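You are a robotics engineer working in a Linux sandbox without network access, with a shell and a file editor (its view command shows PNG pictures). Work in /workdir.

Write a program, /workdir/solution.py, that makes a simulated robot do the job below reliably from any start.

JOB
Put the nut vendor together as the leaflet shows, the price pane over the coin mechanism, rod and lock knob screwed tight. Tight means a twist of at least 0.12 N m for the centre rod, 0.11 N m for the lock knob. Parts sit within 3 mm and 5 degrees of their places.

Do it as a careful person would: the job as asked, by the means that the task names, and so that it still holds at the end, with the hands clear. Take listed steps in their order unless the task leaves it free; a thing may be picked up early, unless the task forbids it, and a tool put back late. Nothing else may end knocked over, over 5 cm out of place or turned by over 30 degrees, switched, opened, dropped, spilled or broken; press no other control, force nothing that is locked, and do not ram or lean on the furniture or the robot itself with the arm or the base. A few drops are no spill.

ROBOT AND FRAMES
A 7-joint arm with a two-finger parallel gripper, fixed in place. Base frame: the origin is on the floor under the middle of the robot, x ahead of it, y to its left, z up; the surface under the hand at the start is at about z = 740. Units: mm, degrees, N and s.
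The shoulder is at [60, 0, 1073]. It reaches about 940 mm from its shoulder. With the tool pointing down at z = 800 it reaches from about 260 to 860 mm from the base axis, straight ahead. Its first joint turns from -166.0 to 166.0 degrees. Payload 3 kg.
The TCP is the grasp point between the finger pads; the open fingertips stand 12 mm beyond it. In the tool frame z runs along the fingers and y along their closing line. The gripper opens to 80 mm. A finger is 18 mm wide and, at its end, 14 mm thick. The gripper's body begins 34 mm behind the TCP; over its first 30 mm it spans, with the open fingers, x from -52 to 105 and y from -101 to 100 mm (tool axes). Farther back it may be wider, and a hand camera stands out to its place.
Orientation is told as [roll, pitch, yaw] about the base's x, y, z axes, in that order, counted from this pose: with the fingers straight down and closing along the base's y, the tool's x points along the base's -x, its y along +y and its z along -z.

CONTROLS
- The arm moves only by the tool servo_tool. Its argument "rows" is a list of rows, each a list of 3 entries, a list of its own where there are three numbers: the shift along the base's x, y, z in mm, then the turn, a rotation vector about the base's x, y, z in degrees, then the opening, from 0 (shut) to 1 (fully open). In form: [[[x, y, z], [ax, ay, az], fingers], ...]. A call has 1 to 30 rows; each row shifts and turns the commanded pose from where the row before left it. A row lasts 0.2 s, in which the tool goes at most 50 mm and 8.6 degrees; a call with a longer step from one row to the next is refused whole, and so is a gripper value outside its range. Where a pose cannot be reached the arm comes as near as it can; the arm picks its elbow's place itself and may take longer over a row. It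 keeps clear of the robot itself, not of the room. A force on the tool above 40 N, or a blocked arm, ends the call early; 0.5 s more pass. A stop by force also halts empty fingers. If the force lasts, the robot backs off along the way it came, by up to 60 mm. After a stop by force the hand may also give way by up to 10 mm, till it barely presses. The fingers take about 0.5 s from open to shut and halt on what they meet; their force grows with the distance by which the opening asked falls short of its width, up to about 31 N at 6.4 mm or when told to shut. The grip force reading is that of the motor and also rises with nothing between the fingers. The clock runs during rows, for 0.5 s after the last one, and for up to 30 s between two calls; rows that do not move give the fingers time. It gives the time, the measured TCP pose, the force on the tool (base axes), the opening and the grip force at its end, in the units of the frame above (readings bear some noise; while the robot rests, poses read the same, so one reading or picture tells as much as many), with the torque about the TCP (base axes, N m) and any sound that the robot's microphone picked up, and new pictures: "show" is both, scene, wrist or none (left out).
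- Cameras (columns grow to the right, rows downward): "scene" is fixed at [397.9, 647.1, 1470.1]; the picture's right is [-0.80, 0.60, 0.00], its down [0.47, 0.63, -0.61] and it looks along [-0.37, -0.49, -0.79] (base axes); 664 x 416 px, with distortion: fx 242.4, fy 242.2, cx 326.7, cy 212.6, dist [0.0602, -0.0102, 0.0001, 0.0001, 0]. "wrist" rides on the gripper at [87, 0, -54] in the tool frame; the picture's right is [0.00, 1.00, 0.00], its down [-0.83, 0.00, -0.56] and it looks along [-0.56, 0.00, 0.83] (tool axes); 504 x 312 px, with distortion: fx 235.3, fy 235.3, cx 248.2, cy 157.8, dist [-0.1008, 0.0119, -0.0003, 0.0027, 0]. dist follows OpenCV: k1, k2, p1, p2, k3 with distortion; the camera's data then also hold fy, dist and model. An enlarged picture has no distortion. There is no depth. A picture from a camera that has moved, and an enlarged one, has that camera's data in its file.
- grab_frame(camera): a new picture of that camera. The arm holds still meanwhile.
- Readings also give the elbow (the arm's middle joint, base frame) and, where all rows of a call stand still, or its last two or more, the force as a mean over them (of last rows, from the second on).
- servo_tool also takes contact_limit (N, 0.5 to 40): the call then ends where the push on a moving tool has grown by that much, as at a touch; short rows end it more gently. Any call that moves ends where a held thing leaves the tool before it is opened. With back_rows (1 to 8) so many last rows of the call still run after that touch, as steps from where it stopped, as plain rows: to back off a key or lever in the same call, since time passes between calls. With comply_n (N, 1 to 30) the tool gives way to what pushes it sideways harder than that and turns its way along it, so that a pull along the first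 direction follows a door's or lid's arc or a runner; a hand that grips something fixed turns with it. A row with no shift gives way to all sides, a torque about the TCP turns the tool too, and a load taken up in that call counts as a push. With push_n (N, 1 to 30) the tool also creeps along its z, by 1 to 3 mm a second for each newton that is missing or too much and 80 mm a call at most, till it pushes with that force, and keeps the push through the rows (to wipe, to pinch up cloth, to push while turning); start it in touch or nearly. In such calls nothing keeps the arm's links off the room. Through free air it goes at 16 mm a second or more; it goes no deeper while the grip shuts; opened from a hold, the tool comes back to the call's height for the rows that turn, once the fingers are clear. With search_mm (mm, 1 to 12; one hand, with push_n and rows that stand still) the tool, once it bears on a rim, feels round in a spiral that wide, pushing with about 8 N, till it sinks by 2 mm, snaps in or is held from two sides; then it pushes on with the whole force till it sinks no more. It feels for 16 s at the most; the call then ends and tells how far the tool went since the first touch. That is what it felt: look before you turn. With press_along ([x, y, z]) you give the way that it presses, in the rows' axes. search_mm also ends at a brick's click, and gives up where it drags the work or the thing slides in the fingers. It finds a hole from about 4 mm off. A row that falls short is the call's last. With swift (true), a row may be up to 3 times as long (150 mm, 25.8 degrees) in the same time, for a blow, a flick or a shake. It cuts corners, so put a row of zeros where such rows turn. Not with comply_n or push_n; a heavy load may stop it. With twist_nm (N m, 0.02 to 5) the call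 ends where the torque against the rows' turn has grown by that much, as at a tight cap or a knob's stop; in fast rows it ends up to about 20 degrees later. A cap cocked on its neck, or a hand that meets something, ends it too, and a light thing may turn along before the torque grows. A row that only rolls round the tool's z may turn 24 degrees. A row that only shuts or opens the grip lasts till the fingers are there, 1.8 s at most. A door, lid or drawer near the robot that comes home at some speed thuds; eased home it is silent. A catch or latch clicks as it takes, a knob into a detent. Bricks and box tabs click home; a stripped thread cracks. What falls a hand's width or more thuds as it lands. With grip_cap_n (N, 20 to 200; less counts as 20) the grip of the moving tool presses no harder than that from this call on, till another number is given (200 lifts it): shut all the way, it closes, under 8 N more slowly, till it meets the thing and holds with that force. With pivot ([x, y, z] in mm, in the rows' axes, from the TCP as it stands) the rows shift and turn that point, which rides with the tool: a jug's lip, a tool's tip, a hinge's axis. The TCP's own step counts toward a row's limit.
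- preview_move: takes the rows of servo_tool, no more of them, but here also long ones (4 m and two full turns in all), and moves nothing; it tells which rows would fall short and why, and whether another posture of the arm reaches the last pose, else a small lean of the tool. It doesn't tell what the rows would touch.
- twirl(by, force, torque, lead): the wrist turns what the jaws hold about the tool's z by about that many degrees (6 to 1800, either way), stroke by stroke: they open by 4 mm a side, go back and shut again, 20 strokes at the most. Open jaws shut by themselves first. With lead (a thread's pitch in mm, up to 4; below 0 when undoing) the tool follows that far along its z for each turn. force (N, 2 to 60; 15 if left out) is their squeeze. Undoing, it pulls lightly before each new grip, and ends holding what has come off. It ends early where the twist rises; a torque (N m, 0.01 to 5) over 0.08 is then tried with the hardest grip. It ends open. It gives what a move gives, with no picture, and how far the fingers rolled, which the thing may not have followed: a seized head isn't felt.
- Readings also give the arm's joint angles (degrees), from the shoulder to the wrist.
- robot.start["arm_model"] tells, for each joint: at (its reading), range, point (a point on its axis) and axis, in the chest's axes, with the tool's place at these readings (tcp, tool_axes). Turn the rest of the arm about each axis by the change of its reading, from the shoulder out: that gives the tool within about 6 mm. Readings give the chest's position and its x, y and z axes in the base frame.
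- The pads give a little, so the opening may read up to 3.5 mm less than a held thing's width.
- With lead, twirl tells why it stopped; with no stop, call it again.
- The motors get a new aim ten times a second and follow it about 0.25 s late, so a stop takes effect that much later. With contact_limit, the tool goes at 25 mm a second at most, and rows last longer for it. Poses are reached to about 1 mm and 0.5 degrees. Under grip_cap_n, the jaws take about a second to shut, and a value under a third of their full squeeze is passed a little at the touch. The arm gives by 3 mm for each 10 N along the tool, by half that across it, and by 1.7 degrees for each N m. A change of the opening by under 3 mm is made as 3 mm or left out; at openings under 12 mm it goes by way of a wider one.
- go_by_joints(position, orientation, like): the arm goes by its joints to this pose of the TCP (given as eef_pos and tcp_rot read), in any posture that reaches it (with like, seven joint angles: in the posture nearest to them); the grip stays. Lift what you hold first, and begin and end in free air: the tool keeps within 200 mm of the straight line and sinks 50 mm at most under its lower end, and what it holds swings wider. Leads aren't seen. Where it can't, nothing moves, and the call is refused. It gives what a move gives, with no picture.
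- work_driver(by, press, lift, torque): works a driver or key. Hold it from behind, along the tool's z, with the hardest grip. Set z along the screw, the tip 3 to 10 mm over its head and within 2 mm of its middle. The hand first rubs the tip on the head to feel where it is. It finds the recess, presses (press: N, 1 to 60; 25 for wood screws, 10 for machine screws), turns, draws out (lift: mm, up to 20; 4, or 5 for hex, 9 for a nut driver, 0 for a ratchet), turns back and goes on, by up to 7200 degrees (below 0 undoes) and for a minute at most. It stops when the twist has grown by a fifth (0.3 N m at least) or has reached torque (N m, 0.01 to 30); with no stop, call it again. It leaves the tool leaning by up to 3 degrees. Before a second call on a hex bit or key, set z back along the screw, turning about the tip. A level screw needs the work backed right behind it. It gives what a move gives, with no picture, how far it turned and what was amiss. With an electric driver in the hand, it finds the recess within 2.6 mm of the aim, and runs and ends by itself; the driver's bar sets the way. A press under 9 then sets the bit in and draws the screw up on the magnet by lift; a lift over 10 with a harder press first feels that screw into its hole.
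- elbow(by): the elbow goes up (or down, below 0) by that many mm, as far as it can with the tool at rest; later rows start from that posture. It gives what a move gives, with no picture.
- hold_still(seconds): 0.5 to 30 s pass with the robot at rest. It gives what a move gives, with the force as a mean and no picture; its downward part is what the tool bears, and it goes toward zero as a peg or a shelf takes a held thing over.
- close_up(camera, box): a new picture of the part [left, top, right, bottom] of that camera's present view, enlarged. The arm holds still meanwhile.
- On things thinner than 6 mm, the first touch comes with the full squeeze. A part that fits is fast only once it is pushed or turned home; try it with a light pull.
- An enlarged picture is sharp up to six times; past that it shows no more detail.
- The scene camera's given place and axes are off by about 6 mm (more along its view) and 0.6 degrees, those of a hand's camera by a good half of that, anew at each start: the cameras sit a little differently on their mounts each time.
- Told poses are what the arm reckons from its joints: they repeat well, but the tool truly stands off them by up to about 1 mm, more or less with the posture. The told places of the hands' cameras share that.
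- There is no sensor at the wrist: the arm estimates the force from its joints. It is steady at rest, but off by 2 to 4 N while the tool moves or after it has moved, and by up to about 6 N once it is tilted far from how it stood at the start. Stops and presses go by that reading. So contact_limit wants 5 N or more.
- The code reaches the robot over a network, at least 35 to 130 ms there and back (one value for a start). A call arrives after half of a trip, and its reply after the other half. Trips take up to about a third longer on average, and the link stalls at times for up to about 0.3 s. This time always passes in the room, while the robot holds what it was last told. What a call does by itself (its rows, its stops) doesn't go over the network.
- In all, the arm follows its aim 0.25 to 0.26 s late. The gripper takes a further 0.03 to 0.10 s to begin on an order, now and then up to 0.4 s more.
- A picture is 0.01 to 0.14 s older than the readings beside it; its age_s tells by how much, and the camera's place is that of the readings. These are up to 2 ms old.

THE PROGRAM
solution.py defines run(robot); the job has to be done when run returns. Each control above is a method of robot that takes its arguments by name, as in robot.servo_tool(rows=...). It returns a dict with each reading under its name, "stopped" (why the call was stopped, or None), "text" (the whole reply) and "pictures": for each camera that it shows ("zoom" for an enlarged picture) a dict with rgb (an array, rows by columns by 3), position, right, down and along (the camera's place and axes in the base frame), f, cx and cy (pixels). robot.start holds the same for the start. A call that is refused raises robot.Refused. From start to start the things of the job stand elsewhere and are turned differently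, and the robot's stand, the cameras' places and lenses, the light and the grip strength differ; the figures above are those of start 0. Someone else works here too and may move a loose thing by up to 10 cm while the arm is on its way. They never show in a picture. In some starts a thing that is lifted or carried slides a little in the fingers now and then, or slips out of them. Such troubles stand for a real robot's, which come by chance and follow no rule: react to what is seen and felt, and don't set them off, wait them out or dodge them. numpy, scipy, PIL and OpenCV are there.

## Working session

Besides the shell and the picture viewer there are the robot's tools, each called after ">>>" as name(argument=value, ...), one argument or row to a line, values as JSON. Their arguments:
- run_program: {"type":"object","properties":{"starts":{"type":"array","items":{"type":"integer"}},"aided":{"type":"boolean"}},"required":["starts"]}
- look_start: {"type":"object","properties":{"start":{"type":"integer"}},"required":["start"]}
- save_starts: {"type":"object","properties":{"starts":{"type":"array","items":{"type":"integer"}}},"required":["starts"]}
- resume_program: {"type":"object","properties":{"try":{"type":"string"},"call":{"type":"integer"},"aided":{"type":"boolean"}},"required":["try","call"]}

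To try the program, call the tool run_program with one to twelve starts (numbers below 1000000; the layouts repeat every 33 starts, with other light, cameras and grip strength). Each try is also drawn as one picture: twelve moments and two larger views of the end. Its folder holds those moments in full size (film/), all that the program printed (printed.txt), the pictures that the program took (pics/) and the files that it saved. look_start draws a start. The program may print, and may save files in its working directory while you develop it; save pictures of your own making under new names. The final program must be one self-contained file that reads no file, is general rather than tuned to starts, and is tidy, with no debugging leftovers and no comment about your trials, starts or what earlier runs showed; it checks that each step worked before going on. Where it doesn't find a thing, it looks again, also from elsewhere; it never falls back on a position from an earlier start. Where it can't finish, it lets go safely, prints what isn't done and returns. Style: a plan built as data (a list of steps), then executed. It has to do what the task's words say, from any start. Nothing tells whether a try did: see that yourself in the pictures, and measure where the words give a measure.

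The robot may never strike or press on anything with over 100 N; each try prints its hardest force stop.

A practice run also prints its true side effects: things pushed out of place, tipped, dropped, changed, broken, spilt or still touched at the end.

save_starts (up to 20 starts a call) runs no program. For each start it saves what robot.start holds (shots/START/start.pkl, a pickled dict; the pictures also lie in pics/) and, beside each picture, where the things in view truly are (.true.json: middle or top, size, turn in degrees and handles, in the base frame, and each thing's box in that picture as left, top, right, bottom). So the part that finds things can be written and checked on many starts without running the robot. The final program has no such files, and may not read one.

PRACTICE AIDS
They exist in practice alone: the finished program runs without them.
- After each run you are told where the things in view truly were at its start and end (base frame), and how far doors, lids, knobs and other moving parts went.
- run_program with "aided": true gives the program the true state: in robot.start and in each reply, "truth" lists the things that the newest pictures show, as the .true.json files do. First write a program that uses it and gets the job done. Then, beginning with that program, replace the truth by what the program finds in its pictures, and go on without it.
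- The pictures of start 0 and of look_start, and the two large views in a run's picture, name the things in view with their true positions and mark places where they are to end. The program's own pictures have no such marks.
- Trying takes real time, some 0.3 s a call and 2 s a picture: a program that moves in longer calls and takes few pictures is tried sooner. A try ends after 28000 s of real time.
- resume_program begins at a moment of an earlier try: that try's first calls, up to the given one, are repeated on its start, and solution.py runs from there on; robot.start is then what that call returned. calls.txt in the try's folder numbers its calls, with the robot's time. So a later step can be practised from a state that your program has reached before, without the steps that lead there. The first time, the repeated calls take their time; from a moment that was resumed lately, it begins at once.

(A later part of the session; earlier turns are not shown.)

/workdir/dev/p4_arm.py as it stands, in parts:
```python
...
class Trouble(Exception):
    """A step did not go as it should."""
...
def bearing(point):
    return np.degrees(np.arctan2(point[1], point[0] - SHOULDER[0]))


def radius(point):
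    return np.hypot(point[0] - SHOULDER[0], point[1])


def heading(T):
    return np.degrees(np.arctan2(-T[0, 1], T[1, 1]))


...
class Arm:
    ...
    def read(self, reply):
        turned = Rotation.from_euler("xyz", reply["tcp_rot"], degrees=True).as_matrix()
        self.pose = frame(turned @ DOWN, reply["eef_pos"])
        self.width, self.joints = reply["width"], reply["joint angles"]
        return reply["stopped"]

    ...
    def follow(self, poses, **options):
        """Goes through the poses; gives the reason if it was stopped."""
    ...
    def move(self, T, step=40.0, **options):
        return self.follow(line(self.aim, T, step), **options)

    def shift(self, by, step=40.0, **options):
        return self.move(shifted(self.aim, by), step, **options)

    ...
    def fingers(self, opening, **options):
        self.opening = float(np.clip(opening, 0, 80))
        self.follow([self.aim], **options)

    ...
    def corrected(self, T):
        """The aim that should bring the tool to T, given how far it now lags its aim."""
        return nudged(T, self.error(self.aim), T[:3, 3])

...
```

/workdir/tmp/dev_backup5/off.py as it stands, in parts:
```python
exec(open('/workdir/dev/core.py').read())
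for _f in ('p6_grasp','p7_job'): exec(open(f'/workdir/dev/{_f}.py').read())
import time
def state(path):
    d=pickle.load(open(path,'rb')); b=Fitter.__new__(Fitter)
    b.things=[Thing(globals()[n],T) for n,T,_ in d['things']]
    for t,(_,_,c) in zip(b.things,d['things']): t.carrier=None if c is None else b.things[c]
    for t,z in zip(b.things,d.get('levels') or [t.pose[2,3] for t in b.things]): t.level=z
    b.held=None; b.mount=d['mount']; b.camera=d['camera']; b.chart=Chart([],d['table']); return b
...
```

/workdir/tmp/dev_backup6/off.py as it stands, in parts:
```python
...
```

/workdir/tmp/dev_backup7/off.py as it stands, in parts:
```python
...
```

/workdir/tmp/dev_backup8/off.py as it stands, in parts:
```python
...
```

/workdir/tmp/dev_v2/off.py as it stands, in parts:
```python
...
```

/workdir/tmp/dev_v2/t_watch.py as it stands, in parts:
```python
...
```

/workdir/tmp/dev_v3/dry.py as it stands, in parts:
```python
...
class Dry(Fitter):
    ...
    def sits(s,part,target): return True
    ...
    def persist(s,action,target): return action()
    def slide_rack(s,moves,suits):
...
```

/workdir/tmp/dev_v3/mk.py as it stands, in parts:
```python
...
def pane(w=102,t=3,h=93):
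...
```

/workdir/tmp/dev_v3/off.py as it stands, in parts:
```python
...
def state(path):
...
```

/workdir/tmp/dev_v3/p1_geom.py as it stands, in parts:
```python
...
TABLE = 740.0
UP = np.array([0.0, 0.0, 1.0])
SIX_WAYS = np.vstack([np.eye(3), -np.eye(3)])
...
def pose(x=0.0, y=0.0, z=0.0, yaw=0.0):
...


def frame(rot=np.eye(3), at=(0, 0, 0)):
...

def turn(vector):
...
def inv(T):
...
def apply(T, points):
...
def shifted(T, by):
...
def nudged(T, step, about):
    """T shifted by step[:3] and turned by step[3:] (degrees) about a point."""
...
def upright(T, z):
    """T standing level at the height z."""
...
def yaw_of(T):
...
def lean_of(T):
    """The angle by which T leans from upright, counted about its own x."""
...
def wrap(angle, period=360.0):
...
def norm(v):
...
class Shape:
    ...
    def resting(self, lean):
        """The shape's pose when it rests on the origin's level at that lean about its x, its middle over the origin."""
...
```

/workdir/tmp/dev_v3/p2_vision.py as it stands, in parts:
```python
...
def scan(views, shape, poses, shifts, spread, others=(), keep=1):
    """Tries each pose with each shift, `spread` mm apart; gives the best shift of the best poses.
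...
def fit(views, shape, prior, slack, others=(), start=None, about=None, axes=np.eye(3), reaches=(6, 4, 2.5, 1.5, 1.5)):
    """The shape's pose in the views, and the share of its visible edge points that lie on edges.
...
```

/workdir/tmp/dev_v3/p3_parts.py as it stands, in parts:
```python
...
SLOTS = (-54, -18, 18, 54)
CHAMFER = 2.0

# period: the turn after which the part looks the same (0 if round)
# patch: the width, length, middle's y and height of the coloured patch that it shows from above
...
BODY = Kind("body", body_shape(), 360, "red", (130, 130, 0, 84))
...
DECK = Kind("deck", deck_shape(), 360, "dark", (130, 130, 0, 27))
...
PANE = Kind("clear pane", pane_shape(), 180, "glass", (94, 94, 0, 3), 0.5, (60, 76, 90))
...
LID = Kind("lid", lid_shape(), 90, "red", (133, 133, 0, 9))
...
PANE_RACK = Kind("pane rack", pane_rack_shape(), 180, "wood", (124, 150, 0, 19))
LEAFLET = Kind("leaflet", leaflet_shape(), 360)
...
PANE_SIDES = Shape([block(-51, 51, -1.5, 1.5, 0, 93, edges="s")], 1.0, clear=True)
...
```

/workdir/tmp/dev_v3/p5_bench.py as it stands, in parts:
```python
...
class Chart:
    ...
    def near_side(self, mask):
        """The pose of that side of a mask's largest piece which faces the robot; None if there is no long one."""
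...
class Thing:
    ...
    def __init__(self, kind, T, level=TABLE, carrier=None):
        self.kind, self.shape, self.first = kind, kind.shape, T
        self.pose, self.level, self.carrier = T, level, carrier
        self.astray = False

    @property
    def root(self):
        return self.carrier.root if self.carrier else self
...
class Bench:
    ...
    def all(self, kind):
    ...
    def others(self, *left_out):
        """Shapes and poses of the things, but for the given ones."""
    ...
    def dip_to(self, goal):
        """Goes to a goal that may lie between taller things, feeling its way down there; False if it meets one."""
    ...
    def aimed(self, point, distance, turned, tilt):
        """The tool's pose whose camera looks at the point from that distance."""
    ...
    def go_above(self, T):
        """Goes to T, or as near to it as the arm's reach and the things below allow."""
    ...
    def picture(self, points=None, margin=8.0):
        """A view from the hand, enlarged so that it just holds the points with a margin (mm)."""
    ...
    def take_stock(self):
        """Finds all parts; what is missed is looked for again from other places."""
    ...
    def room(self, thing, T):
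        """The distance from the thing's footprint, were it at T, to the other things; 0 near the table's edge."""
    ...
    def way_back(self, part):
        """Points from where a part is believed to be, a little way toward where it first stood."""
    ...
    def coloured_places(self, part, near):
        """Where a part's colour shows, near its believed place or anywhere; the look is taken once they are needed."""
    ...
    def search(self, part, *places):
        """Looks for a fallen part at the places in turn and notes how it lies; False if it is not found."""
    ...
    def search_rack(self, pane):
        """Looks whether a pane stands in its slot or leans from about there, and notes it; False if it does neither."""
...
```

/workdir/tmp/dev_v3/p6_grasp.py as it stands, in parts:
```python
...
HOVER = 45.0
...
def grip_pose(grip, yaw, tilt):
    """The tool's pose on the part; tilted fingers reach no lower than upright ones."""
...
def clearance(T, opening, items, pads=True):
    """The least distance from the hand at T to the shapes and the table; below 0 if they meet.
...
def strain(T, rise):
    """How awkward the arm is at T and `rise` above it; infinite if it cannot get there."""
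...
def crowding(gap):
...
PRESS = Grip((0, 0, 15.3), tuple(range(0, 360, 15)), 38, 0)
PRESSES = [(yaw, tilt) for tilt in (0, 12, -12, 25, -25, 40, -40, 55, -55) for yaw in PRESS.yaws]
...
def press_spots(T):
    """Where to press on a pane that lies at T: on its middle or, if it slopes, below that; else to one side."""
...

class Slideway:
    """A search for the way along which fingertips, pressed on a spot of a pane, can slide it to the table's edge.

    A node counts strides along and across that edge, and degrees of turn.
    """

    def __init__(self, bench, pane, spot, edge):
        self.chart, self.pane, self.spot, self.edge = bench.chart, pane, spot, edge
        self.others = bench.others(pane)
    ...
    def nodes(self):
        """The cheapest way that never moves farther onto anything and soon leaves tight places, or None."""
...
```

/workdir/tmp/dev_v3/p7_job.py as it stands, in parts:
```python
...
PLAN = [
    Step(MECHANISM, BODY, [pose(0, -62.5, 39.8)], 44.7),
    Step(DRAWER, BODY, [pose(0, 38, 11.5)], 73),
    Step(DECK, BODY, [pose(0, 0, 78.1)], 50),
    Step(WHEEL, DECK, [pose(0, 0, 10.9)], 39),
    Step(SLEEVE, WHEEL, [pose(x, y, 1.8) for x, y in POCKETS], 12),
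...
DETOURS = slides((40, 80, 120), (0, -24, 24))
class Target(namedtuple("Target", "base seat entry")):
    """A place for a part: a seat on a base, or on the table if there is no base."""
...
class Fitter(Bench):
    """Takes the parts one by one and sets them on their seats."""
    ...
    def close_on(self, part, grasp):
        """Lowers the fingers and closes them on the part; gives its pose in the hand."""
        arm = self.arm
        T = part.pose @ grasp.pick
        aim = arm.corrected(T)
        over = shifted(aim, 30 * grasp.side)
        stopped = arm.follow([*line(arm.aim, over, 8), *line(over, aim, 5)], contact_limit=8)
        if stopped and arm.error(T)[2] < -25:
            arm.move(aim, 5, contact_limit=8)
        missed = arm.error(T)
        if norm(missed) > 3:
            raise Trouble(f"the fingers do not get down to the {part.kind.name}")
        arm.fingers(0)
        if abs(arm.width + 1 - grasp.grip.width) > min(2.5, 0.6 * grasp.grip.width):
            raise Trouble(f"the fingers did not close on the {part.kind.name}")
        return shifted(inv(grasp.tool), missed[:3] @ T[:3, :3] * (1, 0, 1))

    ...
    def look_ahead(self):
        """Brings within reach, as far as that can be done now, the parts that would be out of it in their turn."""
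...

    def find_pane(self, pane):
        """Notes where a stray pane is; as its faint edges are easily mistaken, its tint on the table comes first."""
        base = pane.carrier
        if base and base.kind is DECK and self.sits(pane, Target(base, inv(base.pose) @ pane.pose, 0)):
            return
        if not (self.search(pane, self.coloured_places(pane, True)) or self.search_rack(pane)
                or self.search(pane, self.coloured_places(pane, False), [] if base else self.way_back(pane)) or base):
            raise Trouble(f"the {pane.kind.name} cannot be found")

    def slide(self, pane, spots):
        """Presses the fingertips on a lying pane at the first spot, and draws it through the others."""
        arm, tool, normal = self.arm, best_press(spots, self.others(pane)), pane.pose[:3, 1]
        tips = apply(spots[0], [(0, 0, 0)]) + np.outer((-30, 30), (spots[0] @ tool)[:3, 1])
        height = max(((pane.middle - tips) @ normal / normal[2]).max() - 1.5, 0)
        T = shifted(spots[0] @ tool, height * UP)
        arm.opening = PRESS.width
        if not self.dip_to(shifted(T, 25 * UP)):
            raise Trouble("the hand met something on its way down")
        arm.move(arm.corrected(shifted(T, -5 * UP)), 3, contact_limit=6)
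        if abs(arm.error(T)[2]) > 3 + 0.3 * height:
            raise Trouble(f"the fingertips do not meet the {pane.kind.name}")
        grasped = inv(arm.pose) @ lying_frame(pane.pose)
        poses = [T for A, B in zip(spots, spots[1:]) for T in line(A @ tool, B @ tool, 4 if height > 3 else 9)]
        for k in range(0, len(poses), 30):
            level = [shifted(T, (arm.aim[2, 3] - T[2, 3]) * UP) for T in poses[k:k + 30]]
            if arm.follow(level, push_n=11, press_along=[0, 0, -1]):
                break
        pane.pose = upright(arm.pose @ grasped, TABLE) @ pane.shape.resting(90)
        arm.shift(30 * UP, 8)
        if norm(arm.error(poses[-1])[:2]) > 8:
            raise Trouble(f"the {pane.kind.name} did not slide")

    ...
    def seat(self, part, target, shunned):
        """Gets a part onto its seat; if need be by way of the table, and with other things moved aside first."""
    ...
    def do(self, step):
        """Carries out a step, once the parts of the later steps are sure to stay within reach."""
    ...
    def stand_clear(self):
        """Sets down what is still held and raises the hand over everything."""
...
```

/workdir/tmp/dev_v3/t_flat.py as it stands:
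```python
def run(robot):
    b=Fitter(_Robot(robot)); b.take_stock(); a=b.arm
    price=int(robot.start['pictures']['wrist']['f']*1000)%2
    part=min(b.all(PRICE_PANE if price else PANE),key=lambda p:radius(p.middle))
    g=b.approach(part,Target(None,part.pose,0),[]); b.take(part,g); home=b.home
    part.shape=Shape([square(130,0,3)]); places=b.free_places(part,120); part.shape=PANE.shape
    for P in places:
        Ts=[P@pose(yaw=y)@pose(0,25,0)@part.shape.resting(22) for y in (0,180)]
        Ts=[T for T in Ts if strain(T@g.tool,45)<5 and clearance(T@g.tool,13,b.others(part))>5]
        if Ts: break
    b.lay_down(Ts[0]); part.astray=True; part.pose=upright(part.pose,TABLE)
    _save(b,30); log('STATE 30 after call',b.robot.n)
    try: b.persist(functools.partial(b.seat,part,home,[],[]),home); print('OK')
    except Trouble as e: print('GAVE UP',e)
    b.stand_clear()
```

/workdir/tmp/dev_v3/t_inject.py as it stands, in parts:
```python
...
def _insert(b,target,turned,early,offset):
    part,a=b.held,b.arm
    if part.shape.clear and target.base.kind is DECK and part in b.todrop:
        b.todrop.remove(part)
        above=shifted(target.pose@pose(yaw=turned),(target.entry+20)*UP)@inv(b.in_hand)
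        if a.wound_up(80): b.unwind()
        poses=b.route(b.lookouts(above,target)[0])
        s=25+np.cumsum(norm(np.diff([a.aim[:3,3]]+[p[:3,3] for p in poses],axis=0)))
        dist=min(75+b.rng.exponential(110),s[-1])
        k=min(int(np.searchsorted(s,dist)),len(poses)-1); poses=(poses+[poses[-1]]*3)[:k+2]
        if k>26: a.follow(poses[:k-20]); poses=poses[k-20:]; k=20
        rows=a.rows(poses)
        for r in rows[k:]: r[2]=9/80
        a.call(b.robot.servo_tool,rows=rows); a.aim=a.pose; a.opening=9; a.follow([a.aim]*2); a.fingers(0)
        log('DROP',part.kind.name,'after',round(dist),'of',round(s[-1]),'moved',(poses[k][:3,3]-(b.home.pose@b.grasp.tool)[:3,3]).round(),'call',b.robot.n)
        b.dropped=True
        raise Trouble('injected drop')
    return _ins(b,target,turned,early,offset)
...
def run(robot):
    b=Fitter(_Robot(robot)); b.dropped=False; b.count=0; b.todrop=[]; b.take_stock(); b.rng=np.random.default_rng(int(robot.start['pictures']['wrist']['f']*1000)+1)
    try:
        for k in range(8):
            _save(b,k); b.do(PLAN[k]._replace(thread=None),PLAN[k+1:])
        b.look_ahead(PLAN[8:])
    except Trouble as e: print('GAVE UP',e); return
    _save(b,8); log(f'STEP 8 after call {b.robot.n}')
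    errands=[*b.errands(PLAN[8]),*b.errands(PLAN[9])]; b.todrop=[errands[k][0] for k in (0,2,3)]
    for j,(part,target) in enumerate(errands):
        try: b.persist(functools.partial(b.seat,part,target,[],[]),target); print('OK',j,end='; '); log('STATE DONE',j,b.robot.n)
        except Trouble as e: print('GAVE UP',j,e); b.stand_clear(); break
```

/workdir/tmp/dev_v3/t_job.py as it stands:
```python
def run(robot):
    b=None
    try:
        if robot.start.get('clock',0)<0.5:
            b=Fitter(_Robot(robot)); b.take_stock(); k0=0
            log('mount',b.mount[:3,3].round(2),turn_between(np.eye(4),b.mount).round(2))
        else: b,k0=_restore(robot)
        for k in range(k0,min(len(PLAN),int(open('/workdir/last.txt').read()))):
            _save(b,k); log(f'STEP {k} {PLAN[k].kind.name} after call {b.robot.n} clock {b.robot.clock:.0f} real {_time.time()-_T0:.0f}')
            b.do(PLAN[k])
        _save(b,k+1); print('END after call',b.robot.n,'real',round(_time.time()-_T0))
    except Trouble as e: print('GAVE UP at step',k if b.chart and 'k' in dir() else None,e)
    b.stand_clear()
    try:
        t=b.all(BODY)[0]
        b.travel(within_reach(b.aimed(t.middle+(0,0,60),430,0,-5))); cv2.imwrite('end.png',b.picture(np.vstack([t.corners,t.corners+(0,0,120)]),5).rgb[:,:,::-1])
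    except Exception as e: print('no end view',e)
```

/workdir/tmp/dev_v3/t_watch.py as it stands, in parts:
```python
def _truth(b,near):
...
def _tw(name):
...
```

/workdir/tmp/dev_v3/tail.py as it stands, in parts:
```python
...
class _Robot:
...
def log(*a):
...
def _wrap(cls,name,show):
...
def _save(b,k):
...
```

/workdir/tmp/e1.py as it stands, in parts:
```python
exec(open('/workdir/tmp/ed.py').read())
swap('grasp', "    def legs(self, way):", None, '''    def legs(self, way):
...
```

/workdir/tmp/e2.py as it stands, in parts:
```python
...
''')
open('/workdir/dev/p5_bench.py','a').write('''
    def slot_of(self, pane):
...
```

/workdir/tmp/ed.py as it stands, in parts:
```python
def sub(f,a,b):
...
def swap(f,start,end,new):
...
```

```bash
cd /workdir && cat > tmp/sw.py <<'E'
# can a flat pane beside the vendor be slid to the edge?
exec(open('/workdir/dev/off.py').read())
import glob,sys
fs=sorted(glob.glob('/workdir/runs/043_start*/state9.pkl')+glob.glob('/workdir/runs/052_start*/state9.pkl'))[int(sys.argv[1])::2]
for f in fs:
    b=state(f); B=b.all(BODY)[0].pose; pane=min(b.all(PANE),key=lambda p:radius(p.middle)); pane.carrier=None
    edge=b.chart.near_side(b.chart.table); out=[]
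    R=(inv(B)@b.all(PANE_RACK)[0].pose)[:2,3].round(); L=(inv(B)@b.all(LEAFLET)[0].pose)[:2,3].round()
    for name,(x,y,yaw) in dict(back=(0,122,0),corner=(-115,85,20),side=(-122,0,90)).items():
        pane.pose=upright(B@pose(x,y,0,yaw),TABLE)@pane.shape.resting(90); t0=time.time()
        ways=(Slideway(b,pane,spot,edge).nodes() for spot in press_spots(pane.pose))
        way=next((w for w in ways if w),None); res=len(way) if way else None
        if not way:
            lid=b.all(LID)[0]; keep=lid.pose; lid.pose=pose(-2000,0,TABLE)
            ways=(Slideway(b,pane,spot,edge).nodes() for spot in press_spots(pane.pose))
            way=next((w for w in ways if w),None); res=f'nolid:{len(way) if way else None}'; lid.pose=keep
        out.append(f'{name} {res} ({time.time()-t0:.0f}s)')
    print(f[14:-11],'r',round(radius(B[:3,3])),'rack',R,'leaf',L,*out,flush=True)
E
(timeout 550 python3 tmp/sw.py 0 > tmp/sw0.txt 2>&1 & timeout 550 python3 tmp/sw.py 1 > tmp/sw1.txt 2>&1; wait); cat tmp/sw0.txt tmp/sw1.txt
```

```text
043_start72 r 424 rack [186. 151.] leaf [-254.  290.] back 22 (24s) corner 17 (19s) side 22 (20s)
043_start77 r 602 rack [181.  80.] leaf [-251.  286.] back nolid:None (7s) corner 14 (8s) side 14 (9s)
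043_start79 r 554 rack [193.  25.] leaf [-225.  273.] back 26 (21s) corner 19 (20s) side 24 (21s)
043_start81 r 465 rack [189.  63.] leaf [-177.  316.] back 50 (34s) corner 43 (31s) side 23 (9s)
043_start83 r 478 rack [188.  -3.] leaf [-191.  311.] back 19 (27s) corner 15 (21s) side 19 (24s)
043_start85 r 520 rack [189.   7.] leaf [-202.  274.] back 19 (23s) corner 14 (18s) side 18 (20s)
052_start28 r 527 rack [181.  63.] leaf [-122.  265.] back 20 (19s) corner 15 (18s) side 20 (21s)
052_start5 r 414 rack [175.  77.] leaf [-212.  241.] back 19 (20s) corner 13 (13s) side 14 (13s)
043_start75 r 539 rack [212.  83.] leaf [-285.  227.] back 53 (33s) corner 13 (6s) side 14 (8s)
043_start78 r 438 rack [166.  25.] leaf [-191.  306.] back 24 (28s) corner 17 (21s) side 21 (21s)
043_start80 r 526 rack [189. 116.] leaf [-181.  232.] back nolid:None (8s) corner 15 (8s) side 20 (13s)
043_start82 r 490 rack [176. 130.] leaf [-271.  275.] back 22 (20s) corner 17 (19s) side 22 (23s)
043_start84 r 574 rack [179.  30.] leaf [-313.  235.] back nolid:None (20s) corner 15 (8s) side 20 (14s)
052_start123 r 587 rack [176.  98.] leaf [-247.  285.] back 23 (26s) corner 17 (16s) side 22 (20s)
052_start32 r 478 rack [155.  69.] leaf [-195.  309.] back 20 (21s) corner 15 (18s) side 20 (22s)
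```

```bash
cd /workdir && python3 - <<'E'
exec(open('/workdir/tmp/ed.py').read())
sub('bench','''        self.astray = False

    @property
    def root''','''        self.astray = self.missed = False

    @property
    def root''')
open('/workdir/dev/p5_bench.py','a').write('''
    def search_wall(self, pane):
        """Looks whether a pane leans on the body's nearest wall, and notes it; gives that wall's frame, else None."""
        body = upright(self.all(BODY)[0].pose, TABLE)
        wall = min((body @ pose(yaw=yaw) @ pose(0, -HALF_BODY) for yaw in range(0, 360, 90)),
                   key=lambda T: norm(T[:3, 3] - pane.middle))
        middle, views = apply(wall, (0, -25, 40)), []
        if norm((middle - pane.middle)[:2]) > 130:
            return None
        for aside in (-40, 0, 40):
            turned = np.clip(wrap(yaw_of(wall) + aside + 45 - bearing(middle)) + 45, -100, 190)
            self.go_above(self.aimed(middle, 300, turned, 0))
            views.append(self.picture(middle + 85 * SIX_WAYS))
        stances = [wall @ pose(0, -1.5 - pane.shape.high[2] * np.sin(np.radians(lean))) @ frame(turn((-lean, 0, 0)))
                   for lean in range(6, 60, 2)]
        shifts = np.array([wall[:3, :2] @ (x, y) for x in range(-60, 61, 2) for y in range(0, -22, -2)])
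        fits = [fit(views, PANE_SIDES, T, (1.5, 1.5, 1, 2, 0.7, 2), self.others(pane), about=np.zeros(3),
                    axes=wall[:3, :3], reaches=(5, 4, 3, 2.5, 2, 2))
                for T in scan(views, PANE_SIDES, stances, shifts, 2, self.others(pane), 4)]
        found = max(fits, key=lambda found: found.share, default=None)
        if not found or found.share < 0.43:
            return None
        pane.pose, pane.level, pane.carrier = found.pose, TABLE, None
        return wall
''')
sub('parts','''CHAMFER = 2.0
''','''CHAMFER = 2.0
HALF_BODY = 65.2
''')
sub('grasp','''class Slideway:''','''def push_way(pane, wall, way, others):
    """The first and last pose of a shut hand that pushes a leaning pane that way off its wall; None if it has no room."""
    foot = inv(wall) @ pane.pose
    ends = foot[0, 3] - way * (pane.shape.high[0] + 26), way * HALF_BODY
    options = [(np.inf, None)]
    for aside, press in itertools.product((0, 7), PRESSES):
        y = min(foot[1, 3] + 16 * foot[1, 2] / foot[2, 2], -24) - aside
        poses = [wall @ pose(x, y, 3) @ grip_pose(PRESS, *press) for x in np.linspace(*ends, 4)]
        cost = max(strain(T, 30) for T in poses) / 4 + aside / 7 + abs(press[1]) / 50
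        for T, items in [(poses[0], [(pane.shape, pane.pose)]), *[(T, others) for T in poses]]:
            cost += crowding(clearance(T, 0, items) - 2) if cost < np.inf else 0
        options.append((cost, poses[::3]))
    return min(options, key=lambda option: option[0])[1]


class Slideway:''')
swap('job','''    def find_pane(self, pane):''','''    def slide(self, pane, spots):''','''    def push_off(self, pane, wall):
        """Pushes a pane along the wall that it leans on and past the roomier corner, where it falls flat."""
        def landing(way):
            return wall @ pose(way * (HALF_BODY + 60))

        def poses():
            return push_way(pane, wall, way, self.others(pane))

        way = max((-1, 1), key=lambda way: self.room(pane, landing(way) @ pose(0, -30)))
        if not (poses() or self.slide_rack(DETOURS, poses) and poses()):
            raise Trouble(f"there is no way to get at the fallen {pane.kind.name}")
        first, last = poses()
        self.arm.opening = 0
        if not self.dip_to(shifted(first, 25 * UP)) or self.arm.move(self.arm.corrected(first), 5, contact_limit=8):
            raise Trouble("the hand met something on its way down")
        self.arm.shift(last[:3, 3] - first[:3, 3], 5, contact_limit=8)
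        pane.pose = landing(way) @ pane.shape.resting(90)
        self.arm.shift(HOVER * UP, 8, contact_limit=10)

    def find_pane(self, pane):
        """Notes where a stray pane is.

        Its faint edges are easily mistaken: its tint on the table comes first, a slot that proved empty comes last.
        """
        base = pane.carrier
        if base and base.kind is DECK and self.sits(pane, Target(base, inv(base.pose) @ pane.pose, 0)):
            return
        wall = self.search_wall(pane)
        if wall is not None:
            self.push_off(pane, wall)
        if not (self.search(pane, self.coloured_places(pane, True)) or not pane.missed and self.search_rack(pane)
                or self.search(pane, self.coloured_places(pane, False), [] if base else self.way_back(pane))
                or pane.missed and self.search_rack(pane) or pane.carrier):
            raise Trouble(f"the {pane.kind.name} cannot be found")

''')
sub('job','''        arm.fingers(0)
        if abs(arm.width + 1''','''        arm.fingers(0)
        part.missed = arm.width < 1
        if abs(arm.width + 1''')
E
cat > dev/t_wall.py <<'E'
_wrap(Bench,'search_wall',lambda b,a,r: f"WALL {r is not None} lean {lean_of(a[0].pose):.0f} {a[0].middle.round()}")
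_tw('push_off')
_ins=Fitter.insert
def _insert(b,target,turned,early,offset):
    part,a=b.held,b.arm
    if part.shape.clear and target.base.kind is DECK and part in b.todrop:
        b.todrop.remove(part)
        out=target.pose[:3,1]*(-1 if target.seat[:3,3]@target.seat[:3,1]<0 else 1); along=np.cross(UP,out)
        P=shifted(target.pose@pose(yaw=turned),(target.entry+20)*UP+b.rng.uniform(42,58)*out+b.rng.uniform(-12,12)*along)
        P=nudged(P,np.r_[0,0,0,-b.rng.uniform(3,7)*along],P[:3,3])
        b.go_above(P@inv(b.in_hand)); a.fingers(12); a.follow([a.aim]*2); a.fingers(0)
        log('DROP',part.kind.name,'wall',(inv(b.all(BODY)[0].pose)@P)[:2,3].round(),'call',b.robot.n); b.dropped=True
        raise Trouble('injected drop')
    return _ins(b,target,turned,early,offset)
Fitter.insert=_insert
_rec=Fitter.recover
def _recover(b,target):
    part=b.held; _rec(b,target)
    if b.dropped:
        b.dropped=False; b.count+=1; _save(b,40+b.count); log('STATE',40+b.count,'after call',b.robot.n,'astray',b.things.index(part),'truth',_truth(b,part.middle))
Fitter.recover=_recover
def run(robot):
    open('/workdir/last.txt').read()
    b=Fitter(_Robot(robot)); b.dropped=False; b.count=0; b.todrop=[]; b.take_stock(); b.rng=np.random.default_rng(int(abs(robot.start['eef_pos'][1])*10))
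    try:
        for k in range(8): _save(b,k); b.do(PLAN[k]._replace(thread=None))
        b.look_ahead()
    except Trouble as e: print('GAVE UP',e); return
    _save(b,8); log(f'STEP 8 after call {b.robot.n}')
    errands=[*b.errands(PLAN[9]),*b.errands(PLAN[8])]; B=inv(b.all(BODY)[0].pose)
    b.todrop=[p for p,t in errands if (B@t.pose)[0,3]<30]
    for j,(part,target) in enumerate(errands):
        try: b.persist(functools.partial(b.seat,part,target,[]),target); print('OK',j,end='; '); log('STATE DONE',j,b.robot.n)
        except Trouble as e:
            print('GAVE UP',j,e); b.stand_clear(); part.astray=False; b.things.remove(part)
    b.look_ahead()
E
./build.sh t_watch.py t_wall.py && cat > tmp/pw.py <<'E'
exec(open('/workdir/dev/off.py').read())
import glob,sys
fs=sorted(glob.glob('/workdir/runs/043_start*/state9.pkl')+glob.glob('/workdir/runs/052_start*/state9.pkl'))[int(sys.argv[1])::2]
for f in fs:
    b=state(f); B=upright(b.all(BODY)[0].pose,TABLE); pane=min(b.all(PANE),key=lambda p:radius(p.middle)); pane.carrier=None; out=[]
    for name,yaw,off in (('back',180,0),('free',270,0),('rack',90,0),('front',0,10)):
        wall=B@pose(yaw=yaw)@pose(0,-HALF_BODY)
        for lean in (14,35):
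            pane.pose=wall@pose(0,-off-1.5-93*np.sin(np.radians(lean)))@frame(turn((-lean,0,0))); t0=time.time()
            rooms=[b.room(pane,wall@pose(w*(HALF_BODY+60),-30)) for w in (-1,1)]; way=(-1,1)[int(np.argmax(rooms))]
            p=push_way(pane,wall,way,b.others(pane))
            out.append(f"{name}{lean}:{way:+d}:"+(f"{np.degrees(np.arcsin(p[0][2,0])):.0f}/{wrap(heading(p[0])-yaw_of(wall)-90):.0f}" if p else 'NONE'))
    print(f[19:-11],'r',round(radius(B[:3,3])),*out,f'{time.time()-t0:.1f}s',flush=True)
E
(timeout 550 python3 tmp/pw.py 0 > tmp/sw0.txt 2>&1 & timeout 550 python3 tmp/pw.py 1 > tmp/sw1.txt 2>&1; wait); cat tmp/sw0.txt tmp/sw1.txt
```

```text
tart72 r 424 back14:+1:NONE back35:+1:NONE free14:+1:NONE free35:+1:-25/0 rack14:-1:NONE rack35:-1:NONE front14:+1:NONE front35:+1:NONE 0.5s
tart77 r 602 back14:+1:NONE back35:+1:NONE free14:+1:NONE free35:+1:-25/15 rack14:-1:NONE rack35:-1:NONE front14:+1:NONE front35:+1:40/165 1.2s
tart79 r 554 back14:+1:NONE back35:+1:NONE free14:+1:NONE free35:+1:-25/0 rack14:+1:NONE rack35:+1:NONE front14:-1:NONE front35:-1:-12/0 0.9s
tart81 r 465 back14:-1:NONE back35:-1:NONE free14:+1:NONE free35:+1:-12/0 rack14:-1:NONE rack35:-1:NONE front14:-1:NONE front35:-1:NONE 0.8s
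tart83 r 478 back14:+1:NONE back35:+1:-25/0 free14:-1:NONE free35:-1:-25/15 rack14:+1:NONE rack35:+1:NONE front14:-1:NONE front35:-1:NONE 0.9s
tart85 r 520 back14:+1:NONE back35:+1:-25/0 free14:-1:NONE free35:-1:-25/15 rack14:+1:NONE rack35:+1:NONE front14:-1:NONE front35:-1:-25/0 0.8s
tart28 r 527 back14:+1:NONE back35:+1:NONE free14:-1:NONE free35:-1:-25/15 rack14:-1:NONE rack35:-1:NONE front14:-1:NONE front35:-1:NONE 0.9s
tart5 r 414 back14:+1:NONE back35:+1:NONE free14:-1:NONE free35:-1:NONE rack14:-1:NONE rack35:-1:NONE front14:+1:NONE front35:+1:NONE 0.7s
tart75 r 539 back14:+1:NONE back35:+1:NONE free14:-1:NONE free35:-1:-25/15 rack14:+1:NONE rack35:+1:NONE front14:-1:NONE front35:-1:NONE 0.8s
tart78 r 438 back14:+1:NONE back35:+1:NONE free14:+1:NONE free35:+1:-25/0 rack14:+1:NONE rack35:+1:NONE front14:-1:NONE front35:-1:NONE 0.7s
tart80 r 526 back14:+1:NONE back35:+1:NONE free14:+1:NONE free35:+1:-25/0 rack14:-1:NONE rack35:-1:NONE front14:+1:NONE front35:+1:-25/0 0.9s
tart82 r 490 back14:+1:NONE back35:+1:NONE free14:+1:NONE free35:+1:-25/0 rack14:-1:NONE rack35:-1:NONE front14:+1:NONE front35:+1:NONE 0.9s
tart84 r 574 back14:+1:NONE back35:+1:NONE free14:+1:NONE free35:+1:-25/0 rack14:-1:NONE rack35:-1:NONE front14:+1:NONE front35:+1:-12/0 1.0s
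tart123 r 587 back14:+1:NONE back35:+1:NONE free14:+1:NONE free35:+1:-25/0 rack14:-1:NONE rack35:-1:NONE front14:+1:NONE front35:+1:-12/0 0.9s
tart32 r 478 back14:+1:NONE back35:+1:NONE free14:-1:NONE free35:-1:-25/15 rack14:-1:NONE rack35:-1:NONE front14:+1:NONE front35:+1:NONE 0.8s
```

```bash
cd /workdir && ls && ls tmp | head -80 && wc -l tmp/final_v3.py solution.py
```

```text
__pycache__
build.sh
dev
last.txt
pics
resume.txt
runs
sheet.sh
shots
solution.py
start0
tmp
tools_mont.py
a.png
a.py
a.txt
b.png
b.txt
b1.pkl
b1.py
b2.pkl
b2.py
b3.pkl
c1.txt
c12.txt
c4.txt
cal_026_start12.png
cal_026_start4.png
cmp.py
cmpA_0.txt
cmpA_10.txt
cmpA_15.txt
cmpA_5.txt
cmpB_0.txt
cmpB_10.txt
cmpB_15.txt
cmpB_5.txt
cmp_a1.txt
cmp_a2.txt
cmp_b1.txt
cmp_b2.txt
d.py
dbg12.py
dev_backup1
dev_backup2
dev_backup3
dev_backup4
dev_backup5
dev_backup6
dev_backup7
dev_backup8
dev_v2
dev_v3
dif.py
dry0.txt
e1.py
e2.py
e3.py
e4.py
e5.py
e6.py
e7.py
e8.py
e9.py
ed.py
f_14_107.jpg
f_14_117.jpg
f_14_133.jpg
f_14_143.jpg
f_14_159.jpg
f_14_182.jpg
f_14_196.jpg
f_14_202.jpg
f_14_233.jpg
f_14_240.jpg
f_14_247.jpg
f_14_263.jpg
f_14_271.jpg
f_14_281.jpg
f_14_289.jpg
f_14_304.jpg
f_14_314.jpg
f_14_320.jpg
f_14_326.jpg
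f_14_341.jpg
f_14_351.jpg
f_14_385.jpg
f_14_417.jpg
f_14_425.jpg
f_14_435.jpg
f_14_542.jpg
f_14_552.jpg
f_t0_102.jpg
  2404 tmp/final_v3.py
  2655 solution.py
  5059 total
```

```bash
cd /workdir && cp solution.py tmp/dev_wall_build.py && cp tmp/final_v3.py solution.py && ls runs | tail -16 && ls runs/054_start300 | head -20 && python -m py_compile solution.py && awk 'length>120' solution.py | wc -l && grep -nE "open\(|pickle|truth|\.save|imwrite|import " solution.py; grep -niE "trial|start [0-9]|earlier run|debug|TODO" solution.py; for d in runs/054_*; do echo "== $d"; tail -n 3 $d/printed.txt; done
```

```text
053_start28
053_start32
053_start5
053_start8
054_start300
054_start303
054_start306
054_start309
054_start312
054_start315
054_start318
054_start321
054_start324
054_start327
054_start330
054_start334
calls.txt
film
film.png
pics
printed.txt
solution.py
0
7:import contextlib
8:import copy
9:import functools
10:import heapq
11:import itertools
12:from collections import namedtuple
14:import cv2
15:import numpy as np
16:from scipy.spatial.transform import Rotation
== runs/054_start300
The nut vendor is put together; the rod and the lock knob are screwed tight.
== runs/054_start303
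Stopped: the fingers did not close on the clear pane.
Not done: clear pane, lid, lock knob
== runs/054_start306
The nut vendor is put together; the rod and the lock knob are screwed tight.
== runs/054_start309
The nut vendor is put together; the rod and the lock knob are screwed tight.
== runs/054_start312
Stopped: the clear pane does not get to the table's edge.
Not done: clear pane, lid, lock knob
== runs/054_start315
The nut vendor is put together; the rod and the lock knob are screwed tight.
== runs/054_start318
The nut vendor is put together; the rod and the lock knob are screwed tight.
== runs/054_start321
The nut vendor is put together; the rod and the lock knob are screwed tight.
== runs/054_start324
The nut vendor is put together; the rod and the lock knob are screwed tight.
== runs/054_start327
The nut vendor is put together; the rod and the lock knob are screwed tight.
== runs/054_start330
The nut vendor is put together; the rod and the lock knob are screwed tight.
== runs/054_start334
The nut vendor is put together; the rod and the lock knob are screwed tight.
```

```bash
cd /workdir && find runs/054_start300 -maxdepth 1 -name "*.py" | while read f; do cmp "$f" solution.py && echo same $f; done; sed -n 1,60p solution.py; tail -n 150 solution.py
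```

```text
same runs/054_start300/solution.py
"""Puts the nut vendor together.

The hand's camera finds the parts by fitting their edges to its pictures. PLAN lists the steps; each part is taken,
measured in the hand, lined up over its seat, lowered by touch and then seen to sit. Parts that have been moved or
have fallen are looked for and taken up again.
"""
import contextlib
import copy
import functools
import heapq
import itertools
from collections import namedtuple

import cv2
import numpy as np
from scipy.spatial.transform import Rotation

TABLE = 740.0
UP = np.array([0.0, 0.0, 1.0])
SIX_WAYS = np.vstack([np.eye(3), -np.eye(3)])
DICE = np.random.default_rng(0)


# ---------------------------------------------------------------- poses

def pose(x=0.0, y=0.0, z=0.0, yaw=0.0):
    c, s = np.cos(np.radians(yaw)), np.sin(np.radians(yaw))
    return np.array([[c, -s, 0, x], [s, c, 0, y], [0, 0, 1, z], [0, 0, 0, 1.0]])


def frame(rot=np.eye(3), at=(0, 0, 0)):
    T = np.eye(4)
    T[:3, :3], T[:3, 3] = rot, at
    return T


def turn(vector):
    return Rotation.from_rotvec(np.asarray(vector, float), degrees=True).as_matrix()


def turn_between(A, B):
    """Rotation vector (degrees, base axes) that takes pose A's axes to pose B's."""
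    return Rotation.from_matrix(B[:3, :3] @ A[:3, :3].T).as_rotvec(degrees=True)


def inv(T):
    return np.linalg.inv(T)


def apply(T, points):
    return np.asarray(points, float) @ T[:3, :3].T + T[:3, 3]


def shifted(T, by):
    return frame(T[:3, :3], T[:3, 3] + by)


def nudged(T, step, about):
    """T shifted by step[:3] and turned by step[3:] (degrees) about a point."""
    R = turn(step[3:])
        found = match(self.picture(apply(edge, 90 * SIX_WAYS[[0, 3]]), 30), TABLE_EDGE, edge, 24, self.others())
        if found.share < TABLE_EDGE.enough:
            raise Trouble("the table's edge cannot be made out")
        if pane.pose[:3, 2] @ edge[:3, 1] > 0:
            pane.pose = pane.pose @ upended(pane.shape)
        goal = found.pose @ pose(apply(inv(found.pose), pane.middle)[0], pane.shape.middle[2] - OVERHANG)
        self.slide(pane, [T @ pose(0, 15) for T in (lying_frame(pane.pose), upright(goal, TABLE))])

    def grasp_as_standing(self, pane, T, target):
        grasp = choose_grasp(pane.kind, T, target.pose, target.entry, self.others(pane))
        if grasp is None:
            raise Trouble(f"there is no way to grasp the fallen {pane.kind.name}")
        return grasp

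    def reach_under(self, pane, target):
        """Brings the open hand before a pane's jutting top; gives the grasp, in which the lower finger lifts it."""
        grasp = self.grasp_as_standing(pane, lying_frame(pane.pose), target)
        T = pane.pose @ frame(turn((-SCOOP, 0, 0))) @ grasp.tool
        T = shifted(T, pane.shape.high[2] * (1 - np.cos(np.radians(SCOOP))) * T[:3, 2] + 2 * UP)
        grasp = grasp._replace(pick=inv(pane.pose) @ T, side=-T[:3, 2], grip=grasp.grip._replace(spare=77))
        self.hover(pane.pose, grasp, [])
        return grasp

    def tip_up(self, pane, target):
        """Tips a pane off the neighbour that it leans on, with a finger behind both; gives the grasp on its top."""
        jut = pane.shape.high[2] * pane.pose[:3, 2] * (1, 1, 0)
        pane.pose = upright(pane.pose, TABLE + PANE_RACK.shape.high[2])
        grasp = self.grasp_as_standing(pane, shifted(pane.pose, 4 * UP), target)
        opening, tool = np.clip(2 * norm(jut) - 14, 20, 80), shifted(grasp.tool, 4 * UP)
        grasp = grasp._replace(grip=grasp.grip._replace(spare=opening - grasp.grip.width), pick=tool, tool=tool)
        behind = (norm(jut) + 7 - opening / 2) * unit(jut)
        self.hover(shifted(pane.pose, behind), grasp, [])
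        for aside in (behind, 0):
            self.arm.move(self.arm.corrected(shifted(pane.pose @ tool, aside - 5.5 * UP)), 4, contact_limit=7)
        return grasp._replace(side=0 * UP)

    def take_fallen(self, pane, target):
        """Takes a pane that leans or lies, and turns it to hang straight down."""
        pane.astray, leaning = True, abs(lean_of(pane.pose)) < 40
        if not leaning:
            self.hang_over(pane)
        self.take(pane, (self.tip_up if leaning else self.reach_under)(pane, target))
        self.home = Target(self.all(PANE_RACK)[0], self.slot_of(pane), 15)
        if not leaning:
            self.go_above(shifted(lying_frame(pane.pose) @ pose(0, 60), 60 * UP) @ self.grasp.tool)

    # ------------------------------------------------------------ the steps

    def recover(self, target):
        """After a trouble: notes where a part that slipped out should have come down, and gets the hand clear."""
        arm, part = self.arm, self.held
        if part and arm.width < 0.5 * self.gripped:
            fell = Target(None, upright(arm.pose @ self.in_hand, TABLE), 0)
            place = next(place for place in (self.home, target, fell) if norm((place.pose - fell.pose)[:2, 3]) < 15)
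            self.held, part.carrier, part.level, part.pose = None, place.base, place.level, place.pose
            part.astray = True
        if not self.held:
            arm.fingers(max(arm.opening, arm.width + 10))
        arm.move(within_reach(shifted(arm.aim, HOVER * UP)), 5, contact_limit=15)

    def put_back(self):
        self.put(self.home, 0, 0)

    def bring(self, part, target, shunned):
        """Takes the part and sets it on the target; False if no one grasp serves for both."""
        grasp = self.approach(part, target, shunned)
        if grasp:
            shunned.append(grasp.tool)
            self.take(part, grasp)
            self.put(target, grasp.turn, grasp.early)
        return grasp is not None

    def seat(self, part, target, shunned):
        """Gets a part onto its seat; if need be by way of the table, and with other things moved aside first."""
        if part.carrier is target.base and self.sits(part, target):
            return
        if part.shape.clear and not part.carrier:
            self.take_fallen(part, target)
            self.put(target, self.grasp.turn, self.grasp.early)
        elif not self.bring(part, target, shunned):
            self.look_ahead()
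            if not (self.bring(part, target, []) or self.fetch(part, target) and self.bring(part, target, [])):
                raise Trouble(f"there is no way to grasp the {part.kind.name}")
        if not self.sits(part, target):
            raise Trouble(f"the {part.kind.name} does not sit on its seat")

    def persist(self, action, target):
        """Carries out an action at the target, starting afresh after each trouble."""
        trouble = None
        for _ in range(6):
            try:
                if self.held:
                    self.put_back()
                for thing in self.things:
                    if thing.astray:
                        (self.find_pane if thing.shape.clear else self.retrieve)(thing)
                        thing.astray = False
                if trouble and target.base:
                    self.locate(target.base)
                return action()
            except Trouble as error:
                trouble = error
                self.recover(target)
        raise trouble

    def errands(self, step):
        """The step's loose parts with their targets: the farthest seat first, each with the nearest part left."""
        base = self.all(step.onto)[0]
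        parts = [part for part in self.all(step.kind) if part.root.kind is not BODY]
        parts.sort(key=lambda part: -radius(part.middle))
        seats = sorted(step.seats, key=lambda seat: radius((base.pose @ seat)[:3, 3]))
        return [(part, Target(base, seat, step.entry)) for part, seat in zip(parts, seats)][::-1]

    def do(self, step):
        """Carries out a step, once the parts of the later steps are sure to stay within reach."""
        self.look_ahead()
        for part, target in self.errands(step):
            self.persist(functools.partial(self.seat, part, target, []), target)
            if step.thread:
                self.persist(functools.partial(self.screw, part, step.thread, target), target)

    def stand_clear(self):
        """Sets down what is still held and raises the hand over everything."""
        if self.held:
            with contextlib.suppress(Trouble):
                self.put_back()
        if self.held:
            with contextlib.suppress(Trouble):
                places = [T for T in self.free_places(self.held) if reachable(T @ inv(self.in_hand))]
                self.lay_down(places[0] if places else upright(self.held.pose, TABLE))
        with contextlib.suppress(Trouble):
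            self.arm.shift(max(0, self.headroom(self.arm.aim) + 60) * UP, 8, contact_limit=15)


def run(robot):
    fitter, done = Fitter(robot), 0
    try:
        fitter.take_stock()
        for step in PLAN:
            fitter.do(step)
            done += 1
    except Trouble as trouble:
        print(f"Stopped: {trouble}.")
    fitter.stand_clear()
    if fitter.rack_away:
        print("The pane rack is not back in its place.")
    if done < len(PLAN):
        print("Not done:", ", ".join(step.kind.name for step in PLAN[done:]))
    else:
        print("The nut vendor is put together; the rod and the lock knob are screwed tight.")
```

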